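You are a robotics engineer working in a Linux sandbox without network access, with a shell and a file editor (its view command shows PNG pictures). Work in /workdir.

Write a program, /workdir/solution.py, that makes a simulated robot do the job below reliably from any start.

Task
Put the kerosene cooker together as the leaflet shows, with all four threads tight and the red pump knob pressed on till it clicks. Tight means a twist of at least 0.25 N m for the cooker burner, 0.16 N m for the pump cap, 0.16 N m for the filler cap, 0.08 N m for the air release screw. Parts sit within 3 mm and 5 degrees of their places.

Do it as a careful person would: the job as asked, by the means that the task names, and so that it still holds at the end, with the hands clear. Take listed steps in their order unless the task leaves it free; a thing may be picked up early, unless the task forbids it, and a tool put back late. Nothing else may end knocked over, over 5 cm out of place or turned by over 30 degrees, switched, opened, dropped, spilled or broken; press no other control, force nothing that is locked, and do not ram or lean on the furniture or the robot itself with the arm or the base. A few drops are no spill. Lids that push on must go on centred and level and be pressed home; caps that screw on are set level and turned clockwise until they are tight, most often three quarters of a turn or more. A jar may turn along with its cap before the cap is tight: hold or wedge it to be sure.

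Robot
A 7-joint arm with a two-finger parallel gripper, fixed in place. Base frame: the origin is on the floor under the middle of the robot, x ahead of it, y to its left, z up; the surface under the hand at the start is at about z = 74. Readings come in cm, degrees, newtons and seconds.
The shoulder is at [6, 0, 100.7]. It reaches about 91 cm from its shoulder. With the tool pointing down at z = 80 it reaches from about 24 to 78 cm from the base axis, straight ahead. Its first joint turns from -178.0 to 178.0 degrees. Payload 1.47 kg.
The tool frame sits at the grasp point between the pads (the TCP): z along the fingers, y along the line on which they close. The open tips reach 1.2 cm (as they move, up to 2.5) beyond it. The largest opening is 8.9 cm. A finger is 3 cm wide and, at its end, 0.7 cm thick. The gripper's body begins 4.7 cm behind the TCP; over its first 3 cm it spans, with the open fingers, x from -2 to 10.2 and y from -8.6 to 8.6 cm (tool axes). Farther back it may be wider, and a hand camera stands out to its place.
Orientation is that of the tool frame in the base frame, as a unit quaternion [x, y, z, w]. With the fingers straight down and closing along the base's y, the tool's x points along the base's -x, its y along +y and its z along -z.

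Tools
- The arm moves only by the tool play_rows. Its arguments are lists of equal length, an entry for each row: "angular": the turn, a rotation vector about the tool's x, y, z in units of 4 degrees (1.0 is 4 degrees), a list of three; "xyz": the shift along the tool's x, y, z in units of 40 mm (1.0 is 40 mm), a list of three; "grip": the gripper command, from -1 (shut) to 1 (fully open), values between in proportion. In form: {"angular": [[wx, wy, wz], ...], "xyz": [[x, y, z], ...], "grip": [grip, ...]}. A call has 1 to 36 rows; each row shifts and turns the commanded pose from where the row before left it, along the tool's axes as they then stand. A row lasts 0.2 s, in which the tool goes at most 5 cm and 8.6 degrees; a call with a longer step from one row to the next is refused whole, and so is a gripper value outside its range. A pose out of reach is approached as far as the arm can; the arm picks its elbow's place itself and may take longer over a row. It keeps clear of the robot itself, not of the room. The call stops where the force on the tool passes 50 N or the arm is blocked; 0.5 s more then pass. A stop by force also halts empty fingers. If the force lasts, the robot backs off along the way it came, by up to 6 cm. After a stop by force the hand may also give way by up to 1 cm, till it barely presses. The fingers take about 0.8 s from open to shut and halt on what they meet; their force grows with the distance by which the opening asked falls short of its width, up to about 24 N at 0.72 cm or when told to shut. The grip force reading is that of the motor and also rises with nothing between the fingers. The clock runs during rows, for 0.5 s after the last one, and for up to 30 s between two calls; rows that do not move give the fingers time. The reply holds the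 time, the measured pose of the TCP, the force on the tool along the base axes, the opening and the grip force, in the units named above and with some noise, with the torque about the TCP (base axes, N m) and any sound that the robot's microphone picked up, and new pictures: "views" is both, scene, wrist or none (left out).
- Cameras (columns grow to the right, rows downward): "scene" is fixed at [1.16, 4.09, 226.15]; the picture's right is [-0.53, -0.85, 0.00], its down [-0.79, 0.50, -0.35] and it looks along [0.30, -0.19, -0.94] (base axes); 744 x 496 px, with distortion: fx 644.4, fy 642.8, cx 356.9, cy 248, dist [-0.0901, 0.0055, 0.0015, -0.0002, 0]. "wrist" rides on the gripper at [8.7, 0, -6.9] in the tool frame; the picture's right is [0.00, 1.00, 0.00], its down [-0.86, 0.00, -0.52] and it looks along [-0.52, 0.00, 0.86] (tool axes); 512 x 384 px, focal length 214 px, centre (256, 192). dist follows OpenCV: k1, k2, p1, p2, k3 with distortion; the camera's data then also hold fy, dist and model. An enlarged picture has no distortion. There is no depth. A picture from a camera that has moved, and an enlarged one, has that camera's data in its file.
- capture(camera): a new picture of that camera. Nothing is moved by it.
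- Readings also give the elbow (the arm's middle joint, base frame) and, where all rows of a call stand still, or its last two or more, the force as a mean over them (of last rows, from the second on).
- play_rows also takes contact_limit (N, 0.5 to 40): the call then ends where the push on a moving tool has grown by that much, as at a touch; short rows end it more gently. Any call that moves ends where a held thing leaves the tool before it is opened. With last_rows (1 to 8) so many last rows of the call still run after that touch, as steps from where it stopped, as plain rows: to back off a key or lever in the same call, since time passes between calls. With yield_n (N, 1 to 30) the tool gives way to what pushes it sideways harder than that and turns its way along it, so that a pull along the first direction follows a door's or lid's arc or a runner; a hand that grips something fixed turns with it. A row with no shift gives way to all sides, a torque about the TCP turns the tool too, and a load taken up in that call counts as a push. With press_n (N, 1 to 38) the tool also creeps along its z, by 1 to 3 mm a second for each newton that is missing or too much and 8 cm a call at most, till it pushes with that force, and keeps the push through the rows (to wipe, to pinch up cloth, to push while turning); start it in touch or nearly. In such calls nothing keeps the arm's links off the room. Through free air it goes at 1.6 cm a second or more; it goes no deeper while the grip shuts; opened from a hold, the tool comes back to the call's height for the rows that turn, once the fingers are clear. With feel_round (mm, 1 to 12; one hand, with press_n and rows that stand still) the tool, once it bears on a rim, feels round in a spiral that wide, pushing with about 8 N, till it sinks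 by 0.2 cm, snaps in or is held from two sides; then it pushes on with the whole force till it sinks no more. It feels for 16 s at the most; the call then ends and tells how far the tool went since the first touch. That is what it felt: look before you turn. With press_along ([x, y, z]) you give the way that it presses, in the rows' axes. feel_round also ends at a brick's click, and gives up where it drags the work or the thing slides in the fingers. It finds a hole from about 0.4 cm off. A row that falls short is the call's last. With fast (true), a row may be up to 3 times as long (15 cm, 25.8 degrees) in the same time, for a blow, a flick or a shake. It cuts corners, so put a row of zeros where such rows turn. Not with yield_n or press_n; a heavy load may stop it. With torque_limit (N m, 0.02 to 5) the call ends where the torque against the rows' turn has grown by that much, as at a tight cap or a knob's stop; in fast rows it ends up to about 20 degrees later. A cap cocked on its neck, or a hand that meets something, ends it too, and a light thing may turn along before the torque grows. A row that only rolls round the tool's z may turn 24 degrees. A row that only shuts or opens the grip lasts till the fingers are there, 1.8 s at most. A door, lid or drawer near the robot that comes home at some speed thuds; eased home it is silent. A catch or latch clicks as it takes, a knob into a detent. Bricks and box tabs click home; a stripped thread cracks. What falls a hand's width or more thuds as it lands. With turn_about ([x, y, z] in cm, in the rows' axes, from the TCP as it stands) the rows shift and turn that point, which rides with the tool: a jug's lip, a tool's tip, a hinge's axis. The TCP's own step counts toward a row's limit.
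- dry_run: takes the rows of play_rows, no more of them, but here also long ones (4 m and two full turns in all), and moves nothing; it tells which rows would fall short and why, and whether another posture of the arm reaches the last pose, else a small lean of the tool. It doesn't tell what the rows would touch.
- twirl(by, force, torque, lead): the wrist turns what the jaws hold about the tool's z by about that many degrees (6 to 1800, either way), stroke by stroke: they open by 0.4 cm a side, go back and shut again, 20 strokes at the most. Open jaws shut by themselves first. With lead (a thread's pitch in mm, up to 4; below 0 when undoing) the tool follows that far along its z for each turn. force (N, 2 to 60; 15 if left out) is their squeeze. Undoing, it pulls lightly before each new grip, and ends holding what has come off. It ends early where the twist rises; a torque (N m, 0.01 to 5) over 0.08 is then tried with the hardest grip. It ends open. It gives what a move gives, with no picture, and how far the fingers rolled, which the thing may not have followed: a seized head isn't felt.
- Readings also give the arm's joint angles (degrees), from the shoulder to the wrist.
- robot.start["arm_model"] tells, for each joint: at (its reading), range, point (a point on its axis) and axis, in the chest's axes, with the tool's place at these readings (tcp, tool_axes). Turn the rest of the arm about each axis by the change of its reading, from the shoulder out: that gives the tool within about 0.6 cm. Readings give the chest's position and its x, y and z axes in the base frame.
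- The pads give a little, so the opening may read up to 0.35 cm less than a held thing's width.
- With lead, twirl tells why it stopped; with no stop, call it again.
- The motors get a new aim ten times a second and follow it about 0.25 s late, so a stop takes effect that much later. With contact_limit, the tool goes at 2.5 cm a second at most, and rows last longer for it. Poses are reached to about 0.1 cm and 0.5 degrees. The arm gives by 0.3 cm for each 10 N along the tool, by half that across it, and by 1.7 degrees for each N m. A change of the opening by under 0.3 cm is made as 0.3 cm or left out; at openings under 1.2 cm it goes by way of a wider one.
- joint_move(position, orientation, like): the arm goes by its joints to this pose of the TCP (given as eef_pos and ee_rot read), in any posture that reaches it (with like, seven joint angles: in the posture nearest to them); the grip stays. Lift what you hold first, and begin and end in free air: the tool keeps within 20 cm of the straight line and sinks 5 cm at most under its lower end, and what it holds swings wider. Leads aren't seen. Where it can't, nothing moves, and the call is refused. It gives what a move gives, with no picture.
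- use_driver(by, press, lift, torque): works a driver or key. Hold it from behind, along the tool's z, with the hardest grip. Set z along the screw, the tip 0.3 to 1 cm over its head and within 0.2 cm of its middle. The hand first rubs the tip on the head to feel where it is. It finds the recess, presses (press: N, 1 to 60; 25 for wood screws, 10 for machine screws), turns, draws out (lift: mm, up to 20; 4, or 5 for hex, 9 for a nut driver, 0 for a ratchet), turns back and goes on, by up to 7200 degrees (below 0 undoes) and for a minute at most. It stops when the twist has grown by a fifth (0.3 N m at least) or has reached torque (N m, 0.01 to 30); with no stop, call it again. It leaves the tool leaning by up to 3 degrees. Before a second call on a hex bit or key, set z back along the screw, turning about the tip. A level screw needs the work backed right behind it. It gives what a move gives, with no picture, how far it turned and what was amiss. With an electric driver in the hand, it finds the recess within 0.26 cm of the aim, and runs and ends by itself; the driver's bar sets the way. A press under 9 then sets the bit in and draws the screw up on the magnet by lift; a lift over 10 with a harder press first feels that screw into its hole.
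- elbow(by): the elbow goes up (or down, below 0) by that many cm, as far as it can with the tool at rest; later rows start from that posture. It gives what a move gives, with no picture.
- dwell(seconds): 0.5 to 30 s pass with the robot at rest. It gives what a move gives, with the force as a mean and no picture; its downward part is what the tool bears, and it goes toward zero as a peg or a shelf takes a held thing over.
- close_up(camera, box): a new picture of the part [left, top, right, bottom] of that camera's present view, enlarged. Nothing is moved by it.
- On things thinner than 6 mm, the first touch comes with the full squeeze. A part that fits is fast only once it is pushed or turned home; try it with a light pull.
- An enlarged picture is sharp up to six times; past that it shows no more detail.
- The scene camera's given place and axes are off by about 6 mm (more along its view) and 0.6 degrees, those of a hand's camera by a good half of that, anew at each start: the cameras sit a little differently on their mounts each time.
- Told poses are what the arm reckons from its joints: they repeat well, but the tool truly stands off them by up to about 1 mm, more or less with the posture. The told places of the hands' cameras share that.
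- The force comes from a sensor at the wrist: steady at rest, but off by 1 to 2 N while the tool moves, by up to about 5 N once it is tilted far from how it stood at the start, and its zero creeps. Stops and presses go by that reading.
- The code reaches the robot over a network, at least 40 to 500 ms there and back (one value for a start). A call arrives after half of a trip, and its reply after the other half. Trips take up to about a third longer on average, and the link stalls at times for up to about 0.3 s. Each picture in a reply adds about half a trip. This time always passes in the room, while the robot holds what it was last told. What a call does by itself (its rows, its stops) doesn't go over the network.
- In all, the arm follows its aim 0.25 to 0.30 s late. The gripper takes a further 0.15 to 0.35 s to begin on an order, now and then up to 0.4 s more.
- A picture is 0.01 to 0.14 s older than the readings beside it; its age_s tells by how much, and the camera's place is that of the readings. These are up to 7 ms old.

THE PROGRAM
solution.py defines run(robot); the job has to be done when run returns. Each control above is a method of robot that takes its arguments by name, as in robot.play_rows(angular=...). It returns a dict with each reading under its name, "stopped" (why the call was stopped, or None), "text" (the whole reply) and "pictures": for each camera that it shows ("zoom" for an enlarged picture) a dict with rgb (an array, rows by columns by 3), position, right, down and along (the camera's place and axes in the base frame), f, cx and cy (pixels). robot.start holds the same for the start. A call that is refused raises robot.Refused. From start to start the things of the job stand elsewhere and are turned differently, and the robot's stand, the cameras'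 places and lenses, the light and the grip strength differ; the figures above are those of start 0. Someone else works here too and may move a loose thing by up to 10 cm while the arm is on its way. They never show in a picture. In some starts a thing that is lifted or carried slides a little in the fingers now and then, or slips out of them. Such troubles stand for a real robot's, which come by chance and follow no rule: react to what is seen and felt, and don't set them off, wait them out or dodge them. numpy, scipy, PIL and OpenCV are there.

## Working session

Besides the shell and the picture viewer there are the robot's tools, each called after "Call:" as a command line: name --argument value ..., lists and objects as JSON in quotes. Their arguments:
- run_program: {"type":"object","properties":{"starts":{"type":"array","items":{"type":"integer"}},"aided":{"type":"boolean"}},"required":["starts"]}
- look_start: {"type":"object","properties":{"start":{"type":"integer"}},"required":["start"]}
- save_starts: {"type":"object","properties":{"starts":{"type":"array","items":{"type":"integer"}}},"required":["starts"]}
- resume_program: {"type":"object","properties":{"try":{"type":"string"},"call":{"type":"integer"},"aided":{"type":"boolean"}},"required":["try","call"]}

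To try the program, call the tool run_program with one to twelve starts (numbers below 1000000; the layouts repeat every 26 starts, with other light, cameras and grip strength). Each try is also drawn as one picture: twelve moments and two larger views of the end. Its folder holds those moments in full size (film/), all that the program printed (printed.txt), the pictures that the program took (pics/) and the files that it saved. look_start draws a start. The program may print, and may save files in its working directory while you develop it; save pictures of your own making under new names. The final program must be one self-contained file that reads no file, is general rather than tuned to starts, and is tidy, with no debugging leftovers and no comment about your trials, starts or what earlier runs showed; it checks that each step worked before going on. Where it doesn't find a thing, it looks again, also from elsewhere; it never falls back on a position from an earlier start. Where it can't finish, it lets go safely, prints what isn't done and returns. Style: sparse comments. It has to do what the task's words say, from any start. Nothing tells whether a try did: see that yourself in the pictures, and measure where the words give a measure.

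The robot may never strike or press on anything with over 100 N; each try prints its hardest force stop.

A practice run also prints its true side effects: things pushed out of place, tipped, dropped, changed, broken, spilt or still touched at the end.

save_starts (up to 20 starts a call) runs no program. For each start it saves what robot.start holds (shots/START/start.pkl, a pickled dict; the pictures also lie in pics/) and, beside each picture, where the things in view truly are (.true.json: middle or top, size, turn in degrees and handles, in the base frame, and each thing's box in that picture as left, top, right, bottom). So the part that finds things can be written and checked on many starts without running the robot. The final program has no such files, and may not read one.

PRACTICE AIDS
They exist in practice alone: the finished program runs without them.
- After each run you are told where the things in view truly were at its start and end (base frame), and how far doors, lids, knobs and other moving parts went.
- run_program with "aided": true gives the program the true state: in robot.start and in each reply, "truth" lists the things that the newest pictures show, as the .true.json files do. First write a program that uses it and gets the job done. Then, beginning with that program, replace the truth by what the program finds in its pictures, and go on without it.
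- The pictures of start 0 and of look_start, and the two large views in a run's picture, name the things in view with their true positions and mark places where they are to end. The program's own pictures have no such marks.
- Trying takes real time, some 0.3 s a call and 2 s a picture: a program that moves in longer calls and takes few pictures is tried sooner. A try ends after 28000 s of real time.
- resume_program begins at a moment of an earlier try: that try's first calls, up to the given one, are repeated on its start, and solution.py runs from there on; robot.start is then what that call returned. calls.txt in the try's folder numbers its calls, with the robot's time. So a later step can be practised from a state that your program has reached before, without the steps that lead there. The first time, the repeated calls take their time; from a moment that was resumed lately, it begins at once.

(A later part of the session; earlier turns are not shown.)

```bash
cd /workdir; cat src/c_pictures.py src/d_survey.py
```

```text
# ---------------------------------------------------------------- pictures

class Picture:
    """A pinhole picture. mount corrects the told camera; hand is what of the robot may be in the way."""

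    def __init__(self, data, mount=np.zeros(6), hand=Shape()):
        self.rgb, self.f = data['rgb'], data['f']
        self.centre = np.array([data['cx'], data['cy']]) - 0.5
        if 'dist' in data:
            K = np.array([[self.f, 0, self.centre[0]], [0, data['fy'], self.centre[1]], [0, 0, 1]])
            square = K.copy()
            square[1, 1] = self.f
            self.rgb = cv2.undistort(self.rgb, K, np.array(data['dist'], float), None, square)
        axes = np.array([data['right'], data['down'], data['along']]).T
        self.told = pose(data['position'], Rotation.from_matrix(axes).as_matrix())
        self.camera = self.told @ twist(mount)
        self.hand = hand
        self.tone = np.sqrt(self.rgb.astype(np.float32) + 4)
        self.fields = {}

    @property
    def eye(self):
        return self.camera[:3, 3]

    def project(self, points):
        q = (points - self.eye) @ self.camera[:3, :3]
        return self.f * q[..., :2] / np.maximum(q[..., 2:], 0.1) + self.centre

    def scale(self, point):
        """Pixels to a centimetre at that point."""
        return self.f / np.linalg.norm(point - self.eye)

    def frames(self, points, margin=3):
        uv = self.project(points)
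        return ((uv >= margin) & (uv <= np.array(self.rgb.shape[1::-1]) - 1 - margin)).all(-1)

    def outline(self, shape, T, others=Shape()):
        """The shape's edge samples, in its own frame, that this picture shows."""
        edges = shape.outline(apply(inverse(T), self.eye))
        edges = edges[self.frames(apply(T, edges[:, :3]))]
        points = apply(T, edges[:, :3])
        return edges[~(self.hand.hides(points, self.eye, True) | others.hides(points, self.eye))]

    def normals(self, points, tangents):
        t = unit(self.project(points + 0.01 * tangents) - self.project(points))
        return np.stack([t[..., 1], -t[..., 0]], -1)

    def field(self, shrink):
        """Edge directions as doubled angles, of length near 1 on any clear edge."""
        if shrink not in self.fields:
            small = cv2.resize(self.tone, None, fx=1 / shrink, fy=1 / shrink, interpolation=cv2.INTER_AREA)
            small = cv2.GaussianBlur(small, (0, 0), 0.9 if shrink == 1 else 0.6)
            gx, gy = cv2.Sobel(small, -1, 1, 0) / 8, cv2.Sobel(small, -1, 0, 1) / 8
            power = (gx * gx + gy * gy).sum(2)
            power += max(0.1 ** 2, 3 * np.percentile(power, 40)) + 0.15 * cv2.dilate(power, np.ones((3, 3)))
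            self.fields[shrink] = np.dstack([(gx * gx - gy * gy).sum(2) / power, 2 * (gx * gy).sum(2) / power])
        return self.fields[shrink]

    def agreement(self, points, tangents, shifts, grain):
        """For each shift of the samples, the sum of how well they run along edges."""
        shrink = int(2 ** np.clip(np.round(np.log2(grain * self.scale(points.mean(0)))), 0, 4))
        n = self.normals(points, tangents)
        wanted = np.c_[n[:, 0] ** 2 - n[:, 1] ** 2, 2 * n[:, 0] * n[:, 1]].astype(np.float32)
        R = self.camera[:3, :3]
        q = ((points - self.eye) @ R).astype(np.float32) + (shifts @ R).astype(np.float32)[:, None]
        uv = q[..., :2] * (np.float32(self.f / shrink) / q[..., 2:])
        uv += ((self.centre + 0.5) / shrink - 0.5).astype(np.float32)
        return np.einsum('mnk,nk->m', cv2.remap(self.field(shrink), uv, None, cv2.INTER_LINEAR), wanted)

    def edges_near(self, points, tangents, reach):
        """The strongest edge across each sample: its pixel, the normal there, and a weight."""
        scale = self.scale(points.mean(0))
        reach = max(1.5, reach * scale)
        uv, n = self.project(points), self.normals(points, tangents)
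        offsets = np.arange(-reach - 1.5, reach + 1.6, 0.5)
        across = (uv[:, None] + offsets[:, None] * n[:, None]).astype(np.float32)
        smooth = cv2.GaussianBlur(self.tone, (0, 0), max(0.8, 0.012 * scale))
        profile = cv2.remap(smooth, across, None, cv2.INTER_LINEAR, borderMode=cv2.BORDER_REPLICATE)
        slope = np.linalg.norm(profile[:, 2:] - profile[:, :-2], axis=2)
        a, b, c, offsets = slope[:, :-2], slope[:, 1:-1], slope[:, 2:], offsets[2:-2]
        peaks = np.where((b > a) & (b >= c), b * np.exp(-(offsets / reach) ** 2), 0)
        best = np.arange(len(uv)), peaks.argmax(1)
        found = offsets[best[1]] + 0.25 * (a[best] - c[best]) / np.minimum(a[best] - 2 * b[best] + c[best], -1e-6)
        return uv + found[:, None] * n, n / scale, np.clip(peaks[best] / 0.25 - 0.2, 0, 1)


class Match:
    """Fits a shape to pictures. It may shift and turn by span, along and about the axes of pivot."""

    def __init__(self, pictures, shape, T, span, pivot=None, others=Shape()):
        self.pictures, self.shape, self.others = pictures, shape, others
        self.pivot = pose(T[:3, 3]) if pivot is None else pivot
        self.rest = inverse(self.pivot) @ T
        self.span = np.array(span, float)
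        self.x = np.zeros(6)
        self.score = 0.0

    def placed(self, x):
        return self.pivot @ twist(x) @ self.rest

    @property
    def pose(self):
        return self.placed(self.x)

    @property
    def count(self):
        return sum(len(edges) for _, edges in self.sights(self.x))

    def sights(self, x):
        sights = [(p, p.outline(self.shape, self.placed(x), self.others)) for p in self.pictures]
        return [(p, edges) for p, edges in sights if len(edges) >= 8]

    def rate(self, sights, x, shifts, grain):
        T = self.placed(x)
        total = np.zeros(len(shifts))
        for p, edges in sights:
            total += p.agreement(apply(T, edges[:, :3]), edges[:, 3:] @ T[:3, :3].T,
                                 shifts @ self.pivot[:3, :3].T, grain)
        return total / max(20, sum(len(edges) for _, edges in sights))

    def search(self, grain=0.08, fine=0.03):
        """Coarse to fine over the whole span, following up the few best places."""
        lever = np.sqrt((apply(self.rest, self.shape.edges[:, :3]) ** 2).sum(1).mean())
        steps = np.r_[1, 1, 1, np.full(3, np.degrees(1 / lever))]
        while np.prod(2 * np.ceil(self.span / steps / grain) + 1) > 40000:
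            grain *= 1.2
        starts, counts = [self.x], np.ceil(self.span / steps / grain)
        while True:
            axes = [np.arange(-n, n + 1) * s * grain for n, s in zip(counts, steps)]
            shifts = np.array(list(itertools.product(*axes[:3])))
            found = []
            for start in starts:
                sights, seen_at = self.sights(start), start
                for angles in itertools.product(*axes[3:]):
                    x = start + np.r_[0, 0, 0, angles]
                    if np.abs(x - seen_at).max() > 20:
                        sights, seen_at = self.sights(x), x
                    scores = np.concatenate([self.rate(sights, x, part, grain)
                                             for part in np.array_split(shifts, 1 + len(shifts) // 4000)])
                    found += [(scores[i], x + np.r_[shifts[i], 0, 0, 0]) for i in np.argsort(-scores)[:40]]
            found.sort(key=lambda f: -f[0])
            starts = []
            for _, x in found[:400]:
                if len(starts) < 4 and all(np.abs((x - s) / steps).max() > 2.1 * grain for s in starts):
                    starts.append(x)
            if grain <= fine:
                self.score, self.x = found[0]
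                return self
            grain, counts = grain / 2, np.where(self.span > 0, [2, 2, 2, 1, 1, 1], 0)

    def refine(self, mount=None, reaches=(0.08, 0.05, 0.035)):
        """Least squares on the edges; with mount, the camera's seat is fitted too and returned."""
        free = self.span > 0
        count = free.sum()

        def spread(v):
            x = self.x.copy()
            x[free] = v[:count]
            if mount is not None:
                for p in self.pictures:
                    p.camera = p.told @ twist(v[count:])
            return x

        v = np.r_[self.x[free], [] if mount is None else mount]
        loose = np.r_[self.span[free], [] if mount is None else np.ones(6)]
        for reach in reaches:
            T = self.pose
            pairs = [(p, e[:, :3], *p.edges_near(apply(T, e[:, :3]), e[:, 3:] @ T[:3, :3].T, reach))
                     for p, e in self.sights(self.x)]

            def misfit(v):
                T = self.placed(spread(v))
                return np.concatenate([((p.project(apply(T, e)) - uv) * n).sum(1) * w for p, e, uv, n, w in pairs]
                                      + [0.02 * v / loose])

            v = least_squares(misfit, v, loss='cauchy', f_scale=0.4 * reach, x_scale=loose, max_nfev=15).x
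            self.x = spread(v)
        self.score = self.rate(self.sights(self.x), self.x, np.zeros((1, 3)), 0.03)[0]
        return self if mount is None else v[count:]


def locate(pictures, shape, T, span, pivot=None, others=Shape()):
    return Match(pictures, shape, T, span, pivot, others).search().refine()


def calibrate(pictures, body):
    """The hand camera's true seat and the body's pose, from close-ups of the body's fittings."""
    pairs = []
    for p, (shape, spot) in pictures:
        match = Match([p], shape, body @ pose([spot[0], spot[1], 0]), [2.2, 2.2, 0, 0, 0, 0]).search()
        if match.score > 0.4:
            pairs.append((p, spot, p.project(apply(match.pose, [0, 0, spot[2]]))))

    def misfit(v):
        T = body @ twist([v[0], v[1], 0, 0, 0, v[2]])
        errors = []
        for p, spot, uv in pairs:
            p.camera = p.told @ twist(v[3:])
            errors += list((p.project(apply(T, spot)) - uv) / p.scale(apply(T, spot)))
        return np.r_[errors, 0.05 * v[3:]]

    v = least_squares(misfit, np.zeros(9), loss='soft_l1', f_scale=0.1).x
    v = least_squares(misfit, v, loss='cauchy', f_scale=0.05).x
    good = np.hypot(*misfit(v)[:-6].reshape(-1, 2).T) < 0.2
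    if good.sum() < 8:
        raise Trouble('the fittings of the body were not made out')
    match = Match([p for (p, _, _), ok in zip(pairs, good) if ok], BODY, body @ twist([v[0], v[1], 0, 0, 0, v[2]]),
                  [1, 1, 0, 0, 0, 3])
    mount = match.refine(v[3:], (0.12, 0.08, 0.05, 0.035))
    return mount, match.pose



# ---------------------------------------------------------------- finding things on the table

CELL = 0.4
CELLS = np.dstack(np.meshgrid(np.arange(-50, 115, CELL), np.arange(-110, 110, CELL), indexing='ij'))


class Looks:
    """How a thing shows from above: a patch of colour at some height, about the point centre."""

    def __init__(self, shape, colour, height, patch, size, symmetry=1, centre=(0, 0), rest=np.eye(4), spin=0):
        self.shape, self.colour, self.height, self.patch, self.size = shape, colour, height, patch, size
        self.symmetry, self.step = symmetry, min(15, 60 / size)
        self.offset = pose([-centre[0], -centre[1], 0]) @ rest
        self.span = [1 + size / 10, 1 + size / 10, 0, 0, 0, 1.5 * self.step if symmetry > 1 else spin]


def slab(x, y):
    return Shape(solids=[box([-x, -y, -1], [x, y, 1])]), np.hypot(x, y)


def disc(radius):
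    return Shape(solids=[tube(radius, -1, 1)]), radius


LOOKS = {
    'body': [Looks(BODY, 'green', 6, *slab(5.2, 9.9), 360, (17.2, 0))],
    'leaflet': [Looks(LEAFLET, 'paper', 0, *slab(3, 21.5), 360, (3, 0))],
    'holder': [Looks(HOLDER, 'wood', 3.3, *slab(10.5, 3), 180)],
    'block': [Looks(BLOCK, 'wood', 3.7, *slab(2.8, 2.8), 90)],
    'pan support': [Looks(PAN_SUPPORT, 'steel', 1, PAN_SUPPORT.at(pose([0, 0, -1])), 12, 90)],
    'knob': [Looks(KNOB, 'red', 1.5, *disc(1.3))],
    'burner': [Looks(BURNER, 'brass', 4.5, *disc(2.8))],
    'spirit cup': [Looks(CUP, 'brass', 1, *disc(2.7))],
    'pump cap': [Looks(PUMP_CAP, 'brass', 1.2, *disc(1.6))],
    'air screw': [Looks(AIR_SCREW, 'brass', 0.8, *disc(1.2), rest=SCREW_LYING, spin=180),
                  Looks(AIR_SCREW, 'brass', 1.3, *disc(1.0), spin=90)],
    'wind ring': [Looks(WIND_RING, 'steel', 1.8, *disc(2.8))],
    'outer cap': [Looks(OUTER_CAP, 'steel', 2.5, *disc(1.9))],
    'filler cap': [Looks(FILLER_CAP, 'steel', 1.2, *disc(1.6))],
    'inner cap': [Looks(INNER_CAP, 'steel', 2, *disc(1.2))],
}
ALIKE = [['body'], ['leaflet'], ['holder'], ['block'], ['pan support'], ['knob'],
         ['burner', 'spirit cup', 'pump cap', 'air screw'], ['wind ring', 'outer cap', 'filler cap', 'inner cap']]


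class Survey:
    """Overview pictures, sorted by colour and laid flat on the table."""

    def __init__(self, table=None):
        self.views, self.table = [], table

    def add(self, picture):
        r, g, b = np.moveaxis(np.log(cv2.GaussianBlur(picture.rgb.astype(np.float32), (0, 0), 1.3) + 3), 2, 0)
        tint = np.dstack([r - g, g - b, (r + g) / 2])
        if self.table is None:
            self.table = self.warmest_plain(tint[::4, ::4].reshape(-1, 3))
        red, yellow, light = np.moveaxis(tint - self.table, 2, 0)
        masks = {'bare': (np.abs(red) < 0.08) & (np.abs(yellow) < 0.08) & (light > -0.7),
                 'green': red < -0.35, 'red': (red > 0.3) & (yellow < -0.1), 'brass': (yellow > 0.3) & (red > -0.2),
                 'wood': (red > 0.13) & (red < 0.65) & (np.abs(yellow - 0.15) < 0.25),
                 'paper': (np.abs(red) < 0.2) & (yellow < -0.08) & (light > -0.45)}
        masks['steel'] = ~masks['bare'] & (np.abs(red) < 0.3) & (yellow < 0.15) & ((yellow < -0.06) | (light < -0.6))
        u, v = np.meshgrid(np.arange(8, r.shape[1], 16), np.arange(8, r.shape[0], 16))
        rays = unit(np.dstack([u - picture.centre[0], v - picture.centre[1], picture.f + 0 * u]))
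        hidden = picture.hand.hides(apply(picture.camera, 20 * rays.reshape(-1, 3)), picture.eye).reshape(u.shape)
        masks['any'] = cv2.resize(np.uint8(~hidden), r.shape[::-1], interpolation=cv2.INTER_NEAREST) > 0
        self.views.append((picture, {name: np.uint8(255) * (mask & masks['any']) for name, mask in masks.items()}))

    @staticmethod
    def warmest_plain(tints):
        warmth = tints[:, 0] + tints[:, 1]
        level = np.percentile(warmth, 91)
        for _ in range(5):
            tint = np.median(tints[np.abs(warmth - level) < 0.07], 0)
            level = tint[0] + tint[1]
        return tint

    def share(self, colour, height=0.0, points=CELLS):
        """For points at that height, the share of the views in which they have the colour."""
        points = np.dstack([points, np.full(points.shape[:2], TABLE + height)])
        count, seen = np.zeros((2, *points.shape[:2]), np.float32)
        for picture, masks in self.views:
            uv = picture.project(points).astype(np.float32)
            count += cv2.remap(masks[colour], uv, None, cv2.INTER_LINEAR)
            seen += cv2.remap(masks['any'], uv, None, cv2.INTER_LINEAR)
        return count / np.maximum(seen, 255)

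    def table_top(self):
        """For each cell, how far it lies within the table's edge."""
        labels, _ = ndimage.label(ndimage.binary_opening(self.share('bare') > 0.6, iterations=3))
        top = np.zeros(labels.shape, np.uint8)
        if labels.any():
            wide = np.flatnonzero(np.bincount(labels.ravel())[1:] > 150 / CELL ** 2) + 1
            corners = np.argwhere(np.isin(labels, wide) if len(wide) else labels)[:, ::-1]
            cv2.fillConvexPoly(top, cv2.convexHull(np.int32(corners)), 1)
        return CELL * (ndimage.distance_transform_edt(top) - ndimage.distance_transform_edt(1 - top))

    def candidates(self, looks, free, count):
        """The likeliest poses of a patch of that colour and outline with bare table round it."""
        inside, around = self.share(looks.colour, looks.height), self.share('bare', looks.height)
        span = np.arange(-int(looks.size / CELL) - 6, int(looks.size / CELL) + 7) * CELL
        offsets = np.dstack([*np.meshgrid(span, span, indexing='ij'), np.zeros((len(span),) * 2)])
        found = []
        for yaw in np.arange(0, looks.symmetry, looks.step):
            gap = looks.patch.distance(offsets @ turn('z', yaw))
            core, band = np.float32(gap < 0.05), np.float32((gap > 0.7) & (gap < 2))
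            fill = cv2.filter2D(inside, -1, core / core.sum())
            fit = fill * (1 + cv2.filter2D(around - inside, -1, band / band.sum())) * free
            peaks = np.argwhere((fit == cv2.dilate(fit, np.ones((9, 9)))) & (fit > 0.25))
            found += [(fit[i, j], standing(*CELLS[i, j], yaw)) for i, j in peaks]
        best = []
        for fit, T in sorted(found, key=lambda f: -f[0]):
            if len(best) < count and all(apart(T, B) > 2.5 or T[:3, 0] @ B[:3, 0] < 0.9 for _, B in best):
                best.append((fit, T))
        return best

    def find(self, names, others):
        """Poses of the named things away from the others: the best fits first, and no two at one place."""
        coarse = np.dstack([CELLS[::2, ::2], np.full(CELLS[::2, ::2].shape[:2], TABLE + 0.5)])
        free = cv2.resize(np.float32(others.distance(coarse) > 0.6), CELLS.shape[1::-1])
        fits, inland = [], self.table_top()
        for name in names:
            for looks in LOOKS[name]:
                for fit, T in self.candidates(looks, free * (inland > -looks.size / 2), 4 + len(names)):
                    near = sorted([p for p, _ in self.views if p.frames(T[:3, 3])], key=lambda p: apart(p.camera, T))
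                    match = Match(near[:3], looks.shape, T @ looks.offset, looks.span, T, others).search(0.14, 0.04)
                    if match.score > 0.27 and match.count > 0.4 * len(looks.shape.edges):
                        fits.append((match.score + 0.1 * fit, name, match.pose))
        found = {}
        for _, name, T in sorted(fits, key=lambda f: -f[0]):
            if name not in found and all(apart(T, other) > 2.3 for other in found.values()):
                found[name] = T
        return found
```

```bash
cd /workdir; cat src/e_arm.py src/f_parts.py
```

```text
# ---------------------------------------------------------------- the arm

CAMERA = pose([8.675, 0, -6.995], np.array([[0, 1, 0], [-0.8558, 0, -0.5173], [-0.5173, 0, 0.8558]]).T)
WIDEST = 8.89
FOREARM = 6.5


def between(A, B, step=4.0, angle=8.0):
    """Evenly spaced poses from A (left out) to B."""
    shift, spin = B[:3, 3] - A[:3, 3], Rotation.from_matrix(A[:3, :3].T @ B[:3, :3]).as_rotvec(degrees=True)
    n = int(max(1, np.ceil(np.linalg.norm(shift) / step), np.ceil(np.linalg.norm(spin) / angle)))
    return [pose(shift * i / n) @ A @ twist(np.r_[0, 0, 0, spin * i / n]) for i in range(1, n + 1)]


class Arm:
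    def __init__(self, robot):
        self.robot, self.state = robot, robot.start
        self.grip, self.resting = 1.0, False
        self.mount = np.zeros(6)
        self.lens = robot.start['pictures']['wrist']
        model = robot.start['arm_model']
        chest = pose(robot.start['chest position'], np.array(robot.start['chest axes']).T)
        self.zero, self.limits = np.array(model['at']), np.array(model['range'])
        self.pivots, self.axes = apply(chest, model['point']), unit(np.array(model['axis']) @ chest[:3, :3].T)
        self.tool = chest @ pose(model['tcp'], np.array(model['tool_axes']).T)
        self.shoulder = self.pivots[1]

    @property
    def pose(self):
        return pose(self.state['eef_pos'], Rotation.from_quat(self.state['ee_rot']).as_matrix())

    @property
    def opening(self):
        return self.state['opening']

    def polar(self, T):
        """Bearing, distance and height of the tool, its yaw from the bearing, and its lean."""
        out = T[:3, 3] - self.shoulder
        yaw, lean = hand_angles(T)
        return np.array([heading(out), np.hypot(out[0], out[1]), T[2, 3], wrap(yaw - heading(out)), lean])

    def present(self):
        """polar() of the tool now, its yaw counted the way that the last joint is wound."""
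        now = self.polar(self.pose)
        now[3] = wrap(now[3] + self.state['joint angles'][6]) - self.state['joint angles'][6]
        return now

    def from_polar(self, bearing, distance, height, yaw, lean):
        x, y, _ = self.shoulder + turn('z', bearing) @ [distance, 0, 0]
        return pose([x, y, height], hand_axes(bearing + yaw, lean))

    def wrist(self, T):
        """The way from the shoulder to the last joint but one, which stands beside the tool's axis."""
        out = T[:3, 3] - 24.67 * T[:3, 2] - self.shoulder
        return out - 7.6 * unit(out - (out @ T[:3, 2]) * T[:3, 2])

    def slack(self, T):
        """By how much the pose lies within the arm's reach."""
        out = self.wrist(T)
        return min(64.9 - np.linalg.norm(out), np.linalg.norm(out) - 18, np.hypot(out[0], out[1]) - 11)

    def forearm(self, T):
        """Centres of balls of FOREARM's radius that wrap the wrist and the forearm."""
        out = self.wrist(T)
        return self.shoulder + np.array([out - s * (unit(out) - 0.25 * UP) for s in (0, 7, 14)])

    def links(self, joints):
        """The tool's pose, and each joint's point and axis."""
        T, points, axes = np.eye(4), [], []
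        for point, axis, angle in zip(self.pivots, self.axes, joints - self.zero):
            points.append(apply(T, point))
            axes.append(T[:3, :3] @ axis)
            T = T @ pose(point) @ twist(np.r_[0, 0, 0, axis * angle]) @ pose(-point)
        return T @ self.tool, np.array(points), np.array(axes)

    def posture(self, T):
        """Joint angles for the pose with the elbow up, or None."""
        bearing, _, _, yaw, _ = self.polar(T)
        joints = np.array([bearing, 17, 0, 86, 0, 69, -yaw])
        for i in range(50):
            now, points, axes = self.links(joints)
            error = np.r_[T[:3, 3] - now[:3, 3], 20 * cv2.Rodrigues(T[:3, :3] @ now[:3, :3].T)[0].ravel()]
            if i >= 12 and np.linalg.norm(error) < 0.02:
                return joints
            J = np.vstack([np.cross(axes, now[:3, 3] - points).T, 20 * axes.T])
            upright = np.array([0, 0, 1, 0, 0.25, 0, 0]) * (i < 12)
            step = np.linalg.solve(J.T @ J + np.diag(upright + 0.5), J.T @ error - upright * np.radians(joints))
            joints = joints + np.degrees(step) * min(1, 0.35 / (np.abs(step).max() + 1e-9))
            joints = np.clip(joints, self.limits[:, 0] + 4, self.limits[:, 1] - 4)
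        return None

    def call(self, name, **arguments):
        self.state = getattr(self.robot, name)(**arguments)
        self.resting = name == 'dwell'
        return self.state

    def rest(self):
        if not self.resting:
            self.call('dwell', seconds=0.5)

    def follow(self, poses, **options):
        """Plays the poses as rows; returns why it stopped, or None."""
        for first in range(0, len(poses), 36):
            path = [poses[first - 1] if first else self.pose] + poses[first:first + 36]
            steps = [inverse(A) @ B for A, B in zip(path, path[1:])]
            reply = self.call(
                'play_rows', xyz=[(s[:3, 3] / 4).tolist() for s in steps], grip=[self.grip] * len(steps),
                angular=[(Rotation.from_matrix(s[:3, :3]).as_rotvec(degrees=True) / 4).tolist() for s in steps],
                **options)
            if reply['stopped']:
                return reply['stopped']
        return None

    def move(self, goal, step=3.0, **options):
        return self.follow(between(self.pose, goal, step), **options)

    def rise(self, height, step=2.0):
        return self.move(raised(self.pose, height), step)

    def settle(self, goal, point=(0, 0, 0), within=0.06):
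        """Nudges the tool until the point that rides with it is right over its goal: the joints stick."""
        for _ in range(4):
            self.rest()
            error = apply(goal, point) - apply(self.pose, point)
            if np.hypot(error[0], error[1]) < within:
                return
            self.move(pose(error * [0.7, 0.7, 0]) @ self.pose)

    def open(self, width):
        self.grip = float(np.clip(2 * width / WIDEST - 1, -1, 1))
        self.call('play_rows', angular=[[0, 0, 0]], xyz=[[0, 0, 0]], grip=[self.grip])

    def press(self, force, rows=10, **options):
        """Pushes straight down with that force."""
        return self.call('play_rows', angular=[[0, 0, 0]] * rows, xyz=[[0, 0, 0]] * rows, grip=[self.grip] * rows,
                         press_n=force, press_along=(-self.pose[2, :3]).tolist(), **options)

    def straighten(self, goal):
        """Brings the elbow back up if it has wandered."""
        joints = self.posture(goal)
        if joints is not None and np.abs(joints - self.state['joint angles']).max() > 25:
            try:
                self.call('joint_move', position=goal[:3, 3].tolist(), like=joints.tolist(),
                          orientation=Rotation.from_matrix(goal[:3, :3]).as_quat().tolist())
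            except self.robot.Refused:
                pass

    def snap(self, *rows):
        """One picture, pieced together from rows of equal close-ups."""
        self.rest()
        tiles = [[self.robot.close_up(camera='wrist', box=[float(b) for b in window])['pictures']['zoom']
                  for window in row] for row in rows]
        data = dict(tiles[0][0], rgb=np.vstack([np.hstack([tile['rgb'] for tile in row]) for row in tiles]))
        tool = np.array([data['right'], data['down'], data['along']]).T @ CAMERA[:3, :3].T
        data['position'] = self.pose[:3, 3] + tool @ CAMERA[:3, 3]
        return Picture(data, self.mount, gripper(self.opening).at(self.pose))

    def overview(self):
        return self.snap(*[[(x, y, x + 160, y + 120) for x in (96, 256)] for y in (0, 120, 240)])

    def look(self, points, margin):
        """A close-up round the points, or None if they are out of view."""
        q = apply(inverse(self.pose @ CAMERA @ twist(self.mount)), np.reshape(points, (-1, 3)))
        if q[:, 2].min() < 2:
            return None
        size = np.array(self.lens['rgb'].shape[1::-1])
        uv = self.lens['f'] * q[:, :2] / q[:, 2:] + [self.lens['cx'], self.lens['cy']]
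        pad = (self.lens['f'] * margin * np.linalg.norm(q, axis=1) / q[:, 2] ** 2)[:, None]
        low, high = np.clip((uv - pad).min(0), 0, size), np.clip((uv + pad).max(0), 0, size)
        if not ((uv.mean(0) > 0) & (uv.mean(0) < size)).all():
            return None
        half = size / 2 * np.clip(((high - low) / size).max(), 1 / 6, 1)
        middle = np.clip((low + high) / 2, half, size - half)
        return self.snap([np.clip(np.r_[middle - half, middle + half], 0, np.r_[size, size])])



# ---------------------------------------------------------------- the parts and their grips

class Grip:
    """How the fingers take a thing that rests on the table: by that width, at point, their lowest corner at
    the height low. sides are the ways that the hand may face, if it matters; rest is how the thing lies."""

    def __init__(self, width, low, point=(0, 0), sides=None, rest=np.eye(4), leans=(0, 8, 15, 22, 28, 34, -8, -16)):
        self.width, self.low, self.point, self.sides, self.rest, self.leans = width, low, point, sides, rest, leans

    def tool(self, yaw, lean):
        """The tool's pose in the thing's frame."""
        R, aside = hand_axes(yaw, lean), -0.9 * np.clip(lean / 20, -1, 1) if abs(lean) < 45 else -1.45
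        height = self.low + (1.45 - abs(aside)) * abs(np.sin(np.radians(lean)))
        return inverse(self.rest) @ pose(np.r_[self.point, height] - R @ [aside, 0, finger_tip(self.width)], R)


class Part:
    """seat: its foot's place on the body; entry: how far above that it first meets anything; mark: what it goes
    on; symmetry: the turn that leaves it the same; thread: the twist asked and the way that it screws down."""

    def __init__(self, name, shape, grip, seat=(0, 0, 0), entry=0.0, mark=None, symmetry=15, thread=None):
        self.name, self.shape, self.grip, self.seat = name, shape, grip, pose(seat)
        self.entry, self.mark, self.symmetry, self.thread = entry, mark, symmetry, thread
        self.radius = np.hypot(*shape.edges[:, :2].T).max()
        self.height = shape.edges[:, 2].max()

    def balls(self):
        """Balls that wrap it, in its own frame."""
        if self.shape is PAN_SUPPORT:
            return np.array([(*(turn('z', a) @ [7.5, y, 1]), 1.4) for a in (0, 90, 180, 270)
                             for y in np.arange(-7.5, 7, 2.5)])
        r = min(self.radius, 1.0)
        ring = [turn('z', a) @ [self.radius - r, 0, 0] for a in range(0, 360, 45 if self.radius > 1 else 360)]
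        return np.array([(x, y, z, 1.2 * r) for x, y, _ in ring for z in np.arange(0.5 * r, self.height, 1.2)])


LEGS = [f'leg {i + 1}' for i in range(4)]
PARTS = [
    Part('spirit cup', CUP, Grip(5.4, 0.25), (0, 0, 5.2), 1.7, 'stud'),
    Part('burner', BURNER, Grip(4.6, 4.5), (0, 0, 5.5), 1.4, 'stud', thread=(0.25, 1.4)),
    Part('inner cap', INNER_CAP, Grip(2.4, 1.4), (0, 0, 10.1), 1.3, 'burner'),
    Part('outer cap', OUTER_CAP, Grip(3.8, 1.5), (0, 0, 10.1), 2.6, 'burner'),
    Part('wind ring', WIND_RING, Grip(5.56, 0.8), (0, 0, 9.8), 3.5, 'outer cap'),
    *[Part(leg, LEG, Grip(1.2, 10.3), (*s, 1.2), 4.0, f'socket {leg[-1]}') for leg, s in zip(LEGS, SOCKETS)],
    Part('pan support', PAN_SUPPORT, Grip(0.5, 0.55, (4.85, 0), (0, 180)), (0, 0, 14.0), 1.4, 'legs', 90),
    Part('air screw', AIR_SCREW, Grip(0.5, 1.3, sides=(0, 180)), (*VALVE, 11.1), 1.1, 'valve', thread=(0.08, 1.1)),
    Part('filler cap', FILLER_CAP, Grip(3.2, 0.25), (*FILLER, 10.8), 1.3, 'filler', thread=(0.16, 1.3)),
    Part('plunger', PLUNGER, Grip(0.6, 7.7), (*PUMP, 5.0), 7.2, 'pump'),
    Part('pump cap', PUMP_CAP, Grip(3.2, 0.25), (*PUMP, 11.0), 3.8, 'plunger', thread=(0.16, 1.2)),
    Part('knob', KNOB, Grip(2.6, 0.3), (*PUMP, 13.5), 1.3, 'plunger'),
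]
PART = {part.name: part for part in PARTS}
WING_ENDS = Grip(2.96, 0.12, (0, -0.7), (90, -90), SCREW_LYING)
WING_FLIP = Grip(2.96, 0.1, (0, -0.5), (90,), SCREW_LYING, (58,))
FLIP = 96
RISER = Grip(2.25, 3.9, sides=(30, 150, 210, 330))

SHAPES = {'body': BODY, 'holder': HOLDER, 'block': BLOCK, 'leaflet': LEAFLET, **{p.name: p.shape for p in PARTS}}
MARKS = dict(zip(['stud', 'valve', 'filler', 'pump', 'socket 1', 'socket 2', 'socket 3', 'socket 4'], FITTINGS))
STOCK = {'holder': {leg: pose([x, 0, 0.6]) for leg, x in zip(LEGS, LEG_HOLES)}, 'block': {'plunger': pose([0, 0, 0.6])}}
```

```bash
cd /workdir; cat src/g_scene.py src/h_job.py
```

```text
# ---------------------------------------------------------------- where things are, and the ways between them

class Scene:
    def __init__(self, arm):
        self.arm = arm
        self.where = {}
        self.carrier = {}
        self.load = None
        self.tint = self.inland = None

    def scenery(self, *left_out):
        return sum((SHAPES[name].at(T) for name, T in self.where.items() if name not in left_out), Shape())

    def carried_by(self, name):
        return [rider for rider, carrier in self.carrier.items() if carrier == name]

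    def place(self, name, T):
        """Notes where a thing is; what it carries goes with it."""
        if name in self.where:
            for rider in self.carried_by(name):
                self.where[rider] = T @ inverse(self.where[name]) @ self.where[rider]
        else:
            for rider, seat in STOCK.get(name, {}).items():
                self.where[rider], self.carrier[rider] = T @ seat, name
        self.where[name] = T

    def held_pose(self):
        return self.arm.pose @ self.load[1]

    # ---- room to move

    def room(self, poses, balls, scenery):
        """For each pose of the tool, the least gap from the scenery to the balls and the forearm."""
        points = np.array([np.vstack([apply(T, balls[:, :3]), self.arm.forearm(T)]) for T in poses])
        return (scenery.distance(points) - np.r_[balls[:, 3], [FOREARM] * 3]).min(1)

    def best_tool(self, tools, opening, scenery, lift):
        """Of these poses of the tool, the one with most room and reach up to lift above it, and its worth."""
        arm = self.arm
        rated = [(min(arm.slack(T), arm.slack(raised(T, lift))), abs(arm.polar(T)[3]), T) for T in tools]
        rated = [r for r in rated if r[0] > 0.7 and r[1] < 152]
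        if not rated:
            return -np.inf, None
        gaps = np.min([self.room([raised(T, h) for _, _, T in rated], hand_balls(opening), scenery)
                       for h in (0, 1.5, 3, 5, 8, 12)], 0)
        worth = [4 * min(gap, 0.3) + min(gap, 1.5) + 0.3 * min(slack, 3) - yaw / 300
                 for gap, (slack, yaw, _) in zip(gaps, rated)]
        return max(worth), rated[int(np.argmax(worth))][2]

    def plan(self, part, grip, seat, symmetry):
        """The tool's poses at the part and, with the same grasp, at its seat."""
        here, best = self.where[part.name], (-np.inf,)
        nested = [name for name in self.carried_by('body') if apart(self.where[name], seat) < 1 and name != 'pan support']
        repeats = [pose(R=turn('z', a)) for a in range(0, 360, 360 if grip.sides and grip.point[0] == 0 else part.symmetry)]
        for lean in grip.leans:
            for side in grip.sides or (0,):
                tool = grip.tool(side, lean)
                worth, take = self.best_tool([here @ R @ tool for R in repeats], grip.width + 1.6,
                                             self.scenery(part.name), max(7, part.entry + 2))
                more, put = self.best_tool([seat @ pose(R=turn('z', a)) @ tool for a in range(0, 360, symmetry)],
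                                           grip.width + 1.2, self.scenery(part.name, *nested), part.entry + 5)
                best = max(best, (worth + more - abs(lean) / 12, take, put), key=lambda option: option[0])
            if best[0] > 6:
                break
        return best

    def route(self, goal):
        """Up, round the shoulder and down: the lowest such way that is clear."""
        arm = self.arm
        a, b = arm.present(), arm.polar(goal)
        balls, scenery = hand_balls(arm.opening), self.scenery()
        if self.load:
            part, held = self.load
            balls = np.vstack([balls, np.c_[apply(held, part.balls()[:, :3]), part.balls()[:, 3]]])
            scenery = self.scenery(part.name)
        best = None
        for height, inward in itertools.product(np.arange(max(a[2], b[2]), 123, 2.0), (0, 8, 16)):
            length = np.hypot(np.radians(b[0] - a[0]) * max(a[1], b[1]), b[1] - a[1]) + 2 * inward
            n = int(max(1, np.ceil(length / 2.8), np.ceil((abs(b[0] - a[0] + b[3] - a[3]) + abs(b[4] - a[4])) / 7.5)))
            way = []
            for t in np.linspace(0, 1, n + 1):
                bearing, distance, _, yaw, lean = a + t * (b - a)
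                way.append(arm.from_polar(bearing, distance - inward * np.sin(np.pi * t), height, yaw, lean))
            for i in range(1, n):
                while arm.slack(way[i]) < 0.5 and arm.polar(way[i])[1] > 45:
                    way[i] = arm.from_polar(*(arm.polar(way[i]) - [0, 0.7, 0, 0, 0]))
            worth = min(self.room(way, balls, scenery).min(), 1.8) + 5 * min(0, min(arm.slack(T) for T in way) - 0.3)
            if best is None or worth > best[0] + 0.1:
                best = worth, way
            if worth >= 1.8:
                break
        stops = [arm.pose] + best[1] + [goal]
        return [T for A, B in zip(stops, stops[1:]) for T in between(A, B)]

    def travel(self, goal):
        stop = self.arm.follow(self.route(goal))
        if stop:
            raise Trouble(f'stopped on the way ({stop})')
        self.arm.straighten(goal)
        if np.abs(self.arm.pose - goal).max() > 0.25:
            self.arm.move(goal)

    # ---- looking

    def sweep(self, distance=52, height=118, lean=25):
        """Overviews round the arm, as far as the table goes."""
        survey, first = Survey(self.tint), self.arm.present()[0]
        for step in (30, -30):
            bearing = first
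            while step > 0 and not survey.views or self.goes_on(survey, bearing + 0.8 * step):
                bearing += step if survey.views else 0
                self.travel(self.arm.from_polar(bearing, distance, height, 0, lean))
                survey.add(self.arm.overview())
        self.tint = survey.table
        return survey

    def goes_on(self, survey, bearing):
        ray = self.arm.shoulder[:2] + np.outer(np.arange(30, 86), turn('z', bearing)[:2, 0])
        return abs(bearing) < 150 and survey.share('bare', 0, ray[None]).sum() > 6

    def note(self, survey, names):
        """Notes the named things that the survey shows, and gives those that it does not."""
        missing = []
        for group in ALIKE:
            wanted = [name for name in group if name in names]
            if wanted:
                found = survey.find(wanted, self.scenery(*wanted, *[r for w in wanted for r in self.carried_by(w)]))
                for name, T in found.items():
                    self.place(name, T)
                missing += [name for name in wanted if name not in found]
        return missing

    def seek(self, names):
        """Looks for things near where they last were, then all over the table from several distances."""
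        if all(name in self.where for name in names):
            survey, (bearing, distance) = Survey(self.tint), self.arm.polar(self.where[names[0]])[:2]
            for aside in (-10, 10):
                self.travel(self.arm.from_polar(bearing + aside, np.clip(distance - 3, 35, 60), 108, 0, 20))
                survey.add(self.arm.overview())
            names = self.note(survey, names)
        for view in ((52, 118, 25), (62, 108, 20), (36, 112, 25)):
            if names:
                names = self.note(self.sweep(*view), names)
        if names:
            raise Trouble(f'not found: {", ".join(names)}')

    def calibrate(self):
        """Finds the hand camera's true seat, and the body exactly."""
        arm, body, pictures = self.arm, self.where['body'], []
        bearing, distance = arm.polar(body @ pose([5, 0, 0]))[:2]
        for aside, yaw in ((12, 0), (12, 115), (-12, -115)):
            self.travel(arm.from_polar(bearing + aside, np.clip(distance, 35, 60), TABLE + 31, yaw, 0))
            for fitting in FITTINGS:
                picture = arm.look(apply(body, fitting[1]), 3.2)
                if picture is not None:
                    pictures.append((picture, fitting))
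        mount, body = calibrate(pictures, body)
        if np.abs(mount).max() > 2:
            raise Trouble('the views of the body do not agree')
        arm.mount = mount
        self.place('body', body)

    def sight(self, shape, T, span, *left_out, pivot=None):
        """Takes a close-up of the shape and fits it."""
        picture = self.arm.look(apply(T, shape.edges[:, :3]), 0.3 + max(span[:2]))
        if picture is None:
            return Match([], shape, T, span, pivot)
        return locate([picture], shape, T, span, pivot, self.scenery(*left_out))


# ---------------------------------------------------------------- the job

class Lost(Trouble):
    """A thing is not where it was."""

    def __init__(self, name):
        super().__init__(f'the {name} is not where it was')
        self.name = name


class Job(Scene):
    def prepare(self):
        survey = self.sweep()
        if self.note(survey, ['body']):
            self.seek(['body'])
        self.calibrate()
        for picture, _ in survey.views:
            picture.camera = picture.told @ twist(self.arm.mount)
        self.inland = survey.table_top()
        missing = [name for name in self.note(survey, list(LOOKS)[1:]) if name != 'leaflet']
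        if missing:
            self.seek(missing)

    # ---- taking hold and letting go

    def check(self, part, span):
        """Looks closely at a part that is about to be taken."""
        T = self.where[part.name]
        spin = {PAN_SUPPORT: 2, AIR_SCREW: 8}.get(part.shape, 0) * span
        match = self.sight(part.shape, T, [span, span, 0, 0, 0, spin], part.name)
        if match.score < 0.33:
            raise Lost(self.carrier.get(part.name, part.name))
        self.where[part.name] = match.pose
        return match.pose

    def pick(self, part, grip, take):
        arm = self.arm
        tool = inverse(self.where[part.name]) @ take
        clear = apply(self.where[part.name], part.shape.edges[:, :3])[:, 2].max() - (take @ [0, 0, 2.5, 1])[2]
        arm.open(grip.width + 1.6)
        self.travel(raised(take, max(7, clear + 2)))
        arm.move(raised(self.check(part, 1.2) @ tool, clear + 1))
        take = self.check(part, 0.4) @ tool
        arm.settle(take)
        arm.move(take, 0.3, contact_limit=6)
        if arm.pose[2, 3] > take[2, 3] + 0.3:
            raise Trouble(f'the fingers met something over the {part.name}')
        arm.open(0)
        if abs(arm.opening - grip.width) > 0.4:
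            raise Lost(self.carrier.get(part.name, part.name))
        self.load = part, inverse(arm.pose) @ self.where[part.name]
        self.carrier.pop(part.name, None)
        arm.rise(5, 1.0)
        self.in_hand()

    def in_hand(self):
        """Looks at how the part sits between the fingers."""
        arm, part = self.arm, self.load[0]
        arm.rest()
        if arm.opening < 0.2:
            self.load = None
            raise Lost(part.name)
        pad, T = arm.pose @ pose([0, 0, finger_tip(arm.opening) - 0.7]), self.held_pose()
        match = self.sight(part.shape, T, [0.12, 0.1, 0, 0, 0, 0], part.name, pivot=pad)
        slid = locate(match.pictures, part.shape, T, [0.8, 0.08, 1.2, 0, 12, 0], pad, match.others)
        if slid.score > max(match.score + 0.08, 0.4):
            match = slid
        self.load = part, inverse(arm.pose) @ match.pose

    def release(self, spare=1.2):
        arm, part = self.arm, self.load[0]
        self.where[part.name], self.load = self.held_pose(), None
        arm.open(arm.opening + spare)

    # ---- setting parts in their places

    def aim(self, part):
        """Looks at what the part goes on, and gives its seat."""
        seat = self.where['body'] @ part.seat
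        self.where[part.name] = self.held_pose()
        if part.mark == 'legs':
            return self.aim_at_legs(seat)
        if part.mark in MARKS:
            shape, (x, y, _) = MARKS[part.mark]
            match = self.sight(shape, self.where['body'] @ pose([x, y, 0]), [1, 1, 0, 0, 0, 0], 'body')
        else:
            match = self.sight(SHAPES[part.mark], self.where[part.mark], [1, 1, 0, 0, 0, 0], part.mark)
        if match.score < 0.3:
            raise Lost('body')
        seat[:2, 3] = match.pose[:2, 3]
        return seat

    def aim_at_legs(self, seat):
        tips = []
        for leg in LEGS:
            match = self.sight(SPIGOT, self.where[leg], [0.8, 0.8, 0, 0, 0, 0], leg)
            if match.score > 0.35:
                tips.append((self.where['body'] @ PART[leg].seat)[:2, 3].tolist() + match.pose[:2, 3].tolist())
        if len(tips) < 2:
            raise Lost('body')
        was, now = np.array(tips)[:, :2], np.array(tips)[:, 2:]
        a, b = (was - was.mean(0)) @ [1, 1j], (now - now.mean(0)) @ [1, 1j]
        R = turn('z', np.degrees(np.angle(np.vdot(a, b))))
        return pose([*now.mean(0), 0], R) @ pose([*-was.mean(0), 0]) @ seat

    def goal_for(self, seat, symmetry=None):
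        """The tool's pose that stands the held part on the seat, turned as little as may be."""
        T = self.held_pose()
        R = Rotation.align_vectors([UP], [T[:3, 2]])[0].as_matrix() @ T[:3, :3]
        if symmetry:
            R = seat[:3, :3] @ turn('z', symmetry * round(heading((seat[:3, :3].T @ R)[:, 0]) / symmetry))
        return pose(seat[:3, 3], R) @ inverse(self.load[1])

    def insert(self, part, put):
        arm = self.arm
        self.travel(raised(put, part.entry + min(7, max(4.5, 2.2 + 1.6 * part.radius))))
        self.in_hand()
        seat = self.aim(part)
        goal = self.goal_for(seat, 90 if part.shape is PAN_SUPPORT else None)
        arm.move(raised(goal, part.entry + 0.6))
        arm.settle(goal, self.load[1][:3, 3])
        arm.move(raised(goal, -1.0), 0.15, contact_limit=5)
        arm.rest()
        return seat

    # ---- the air screw lies on its side

    def flip_spot(self, part):
        """A free place where the lying screw can be stood up."""
        arm, scenery, spots = self.arm, self.scenery(part.name), []
        for bearing, distance in itertools.product(range(-140, 141, 4), (46, 50, 54)):
            x, y, _ = arm.from_polar(bearing, distance, 0, 0, 0)[:3, 3]
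            if self.inland[tuple(np.round(([x, y] - CELLS[0, 0]) / CELL).astype(int))] > 6:
                T = standing(x, y, bearing - 90) @ SCREW_LYING
                spots.append((min(4, self.flip_room(T, scenery)) - apart(T, self.where[part.name]) / 100, T))
        return max(spots, key=lambda spot: spot[0])[1]

    def flip_poses(self, T):
        """The tool's poses from taking the screw that lies at T to setting it upright there."""
        take = T @ WING_FLIP.tool(90, WING_FLIP.leans[0])
        middle = pose(apply(T, [0, 0, 1.3]), take[:3, :3])
        return [middle @ pose(R=turn('y', -a)) @ inverse(middle) @ take for a in np.linspace(0, FLIP, 17)]

    def flip_room(self, T, scenery):
        poses = self.flip_poses(T)
        poses = [raised(G, h) for G in poses[::4] for h in (0.5, 5)]
        if abs(self.arm.polar(poses[0])[3]) > 12 or min(self.arm.slack(G) for G in poses) < 1:
            return -np.inf
        return self.room(poses, hand_balls(4.6), scenery).min()

    def lay(self, part, grip, spot, symmetry=360):
        """Takes a part to another place on the table."""
        _, take, put = self.plan(part, grip, spot, symmetry)
        self.pick(part, grip, take)
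        self.travel(raised(put, 5))
        self.arm.move(raised(put, 0.7))
        self.arm.move(raised(put, -0.5), 0.15, contact_limit=4)
        self.release()
        self.arm.rise(6)

    def stand_up(self, part):
        arm = self.arm
        if self.flip_room(self.where[part.name], self.scenery(part.name)) < 2:
            spot = self.flip_spot(part)
            self.lay(part, WING_ENDS, spot)
            self.where[part.name] = spot
        self.pick(part, WING_FLIP, self.flip_poses(self.where[part.name])[0])
        poses = [raised(G, 5) for G in self.flip_poses(self.where[part.name])]
        arm.follow(poses)
        arm.move(raised(poses[-1], -3.5))
        arm.move(raised(poses[-1], -5), 0.1, contact_limit=3)
        foot = self.held_pose()
        self.release(1.6)
        arm.rise(6, 1.0)
        self.where[part.name] = standing(foot[0, 3], foot[1, 3], heading(foot[:3, 0]))
```

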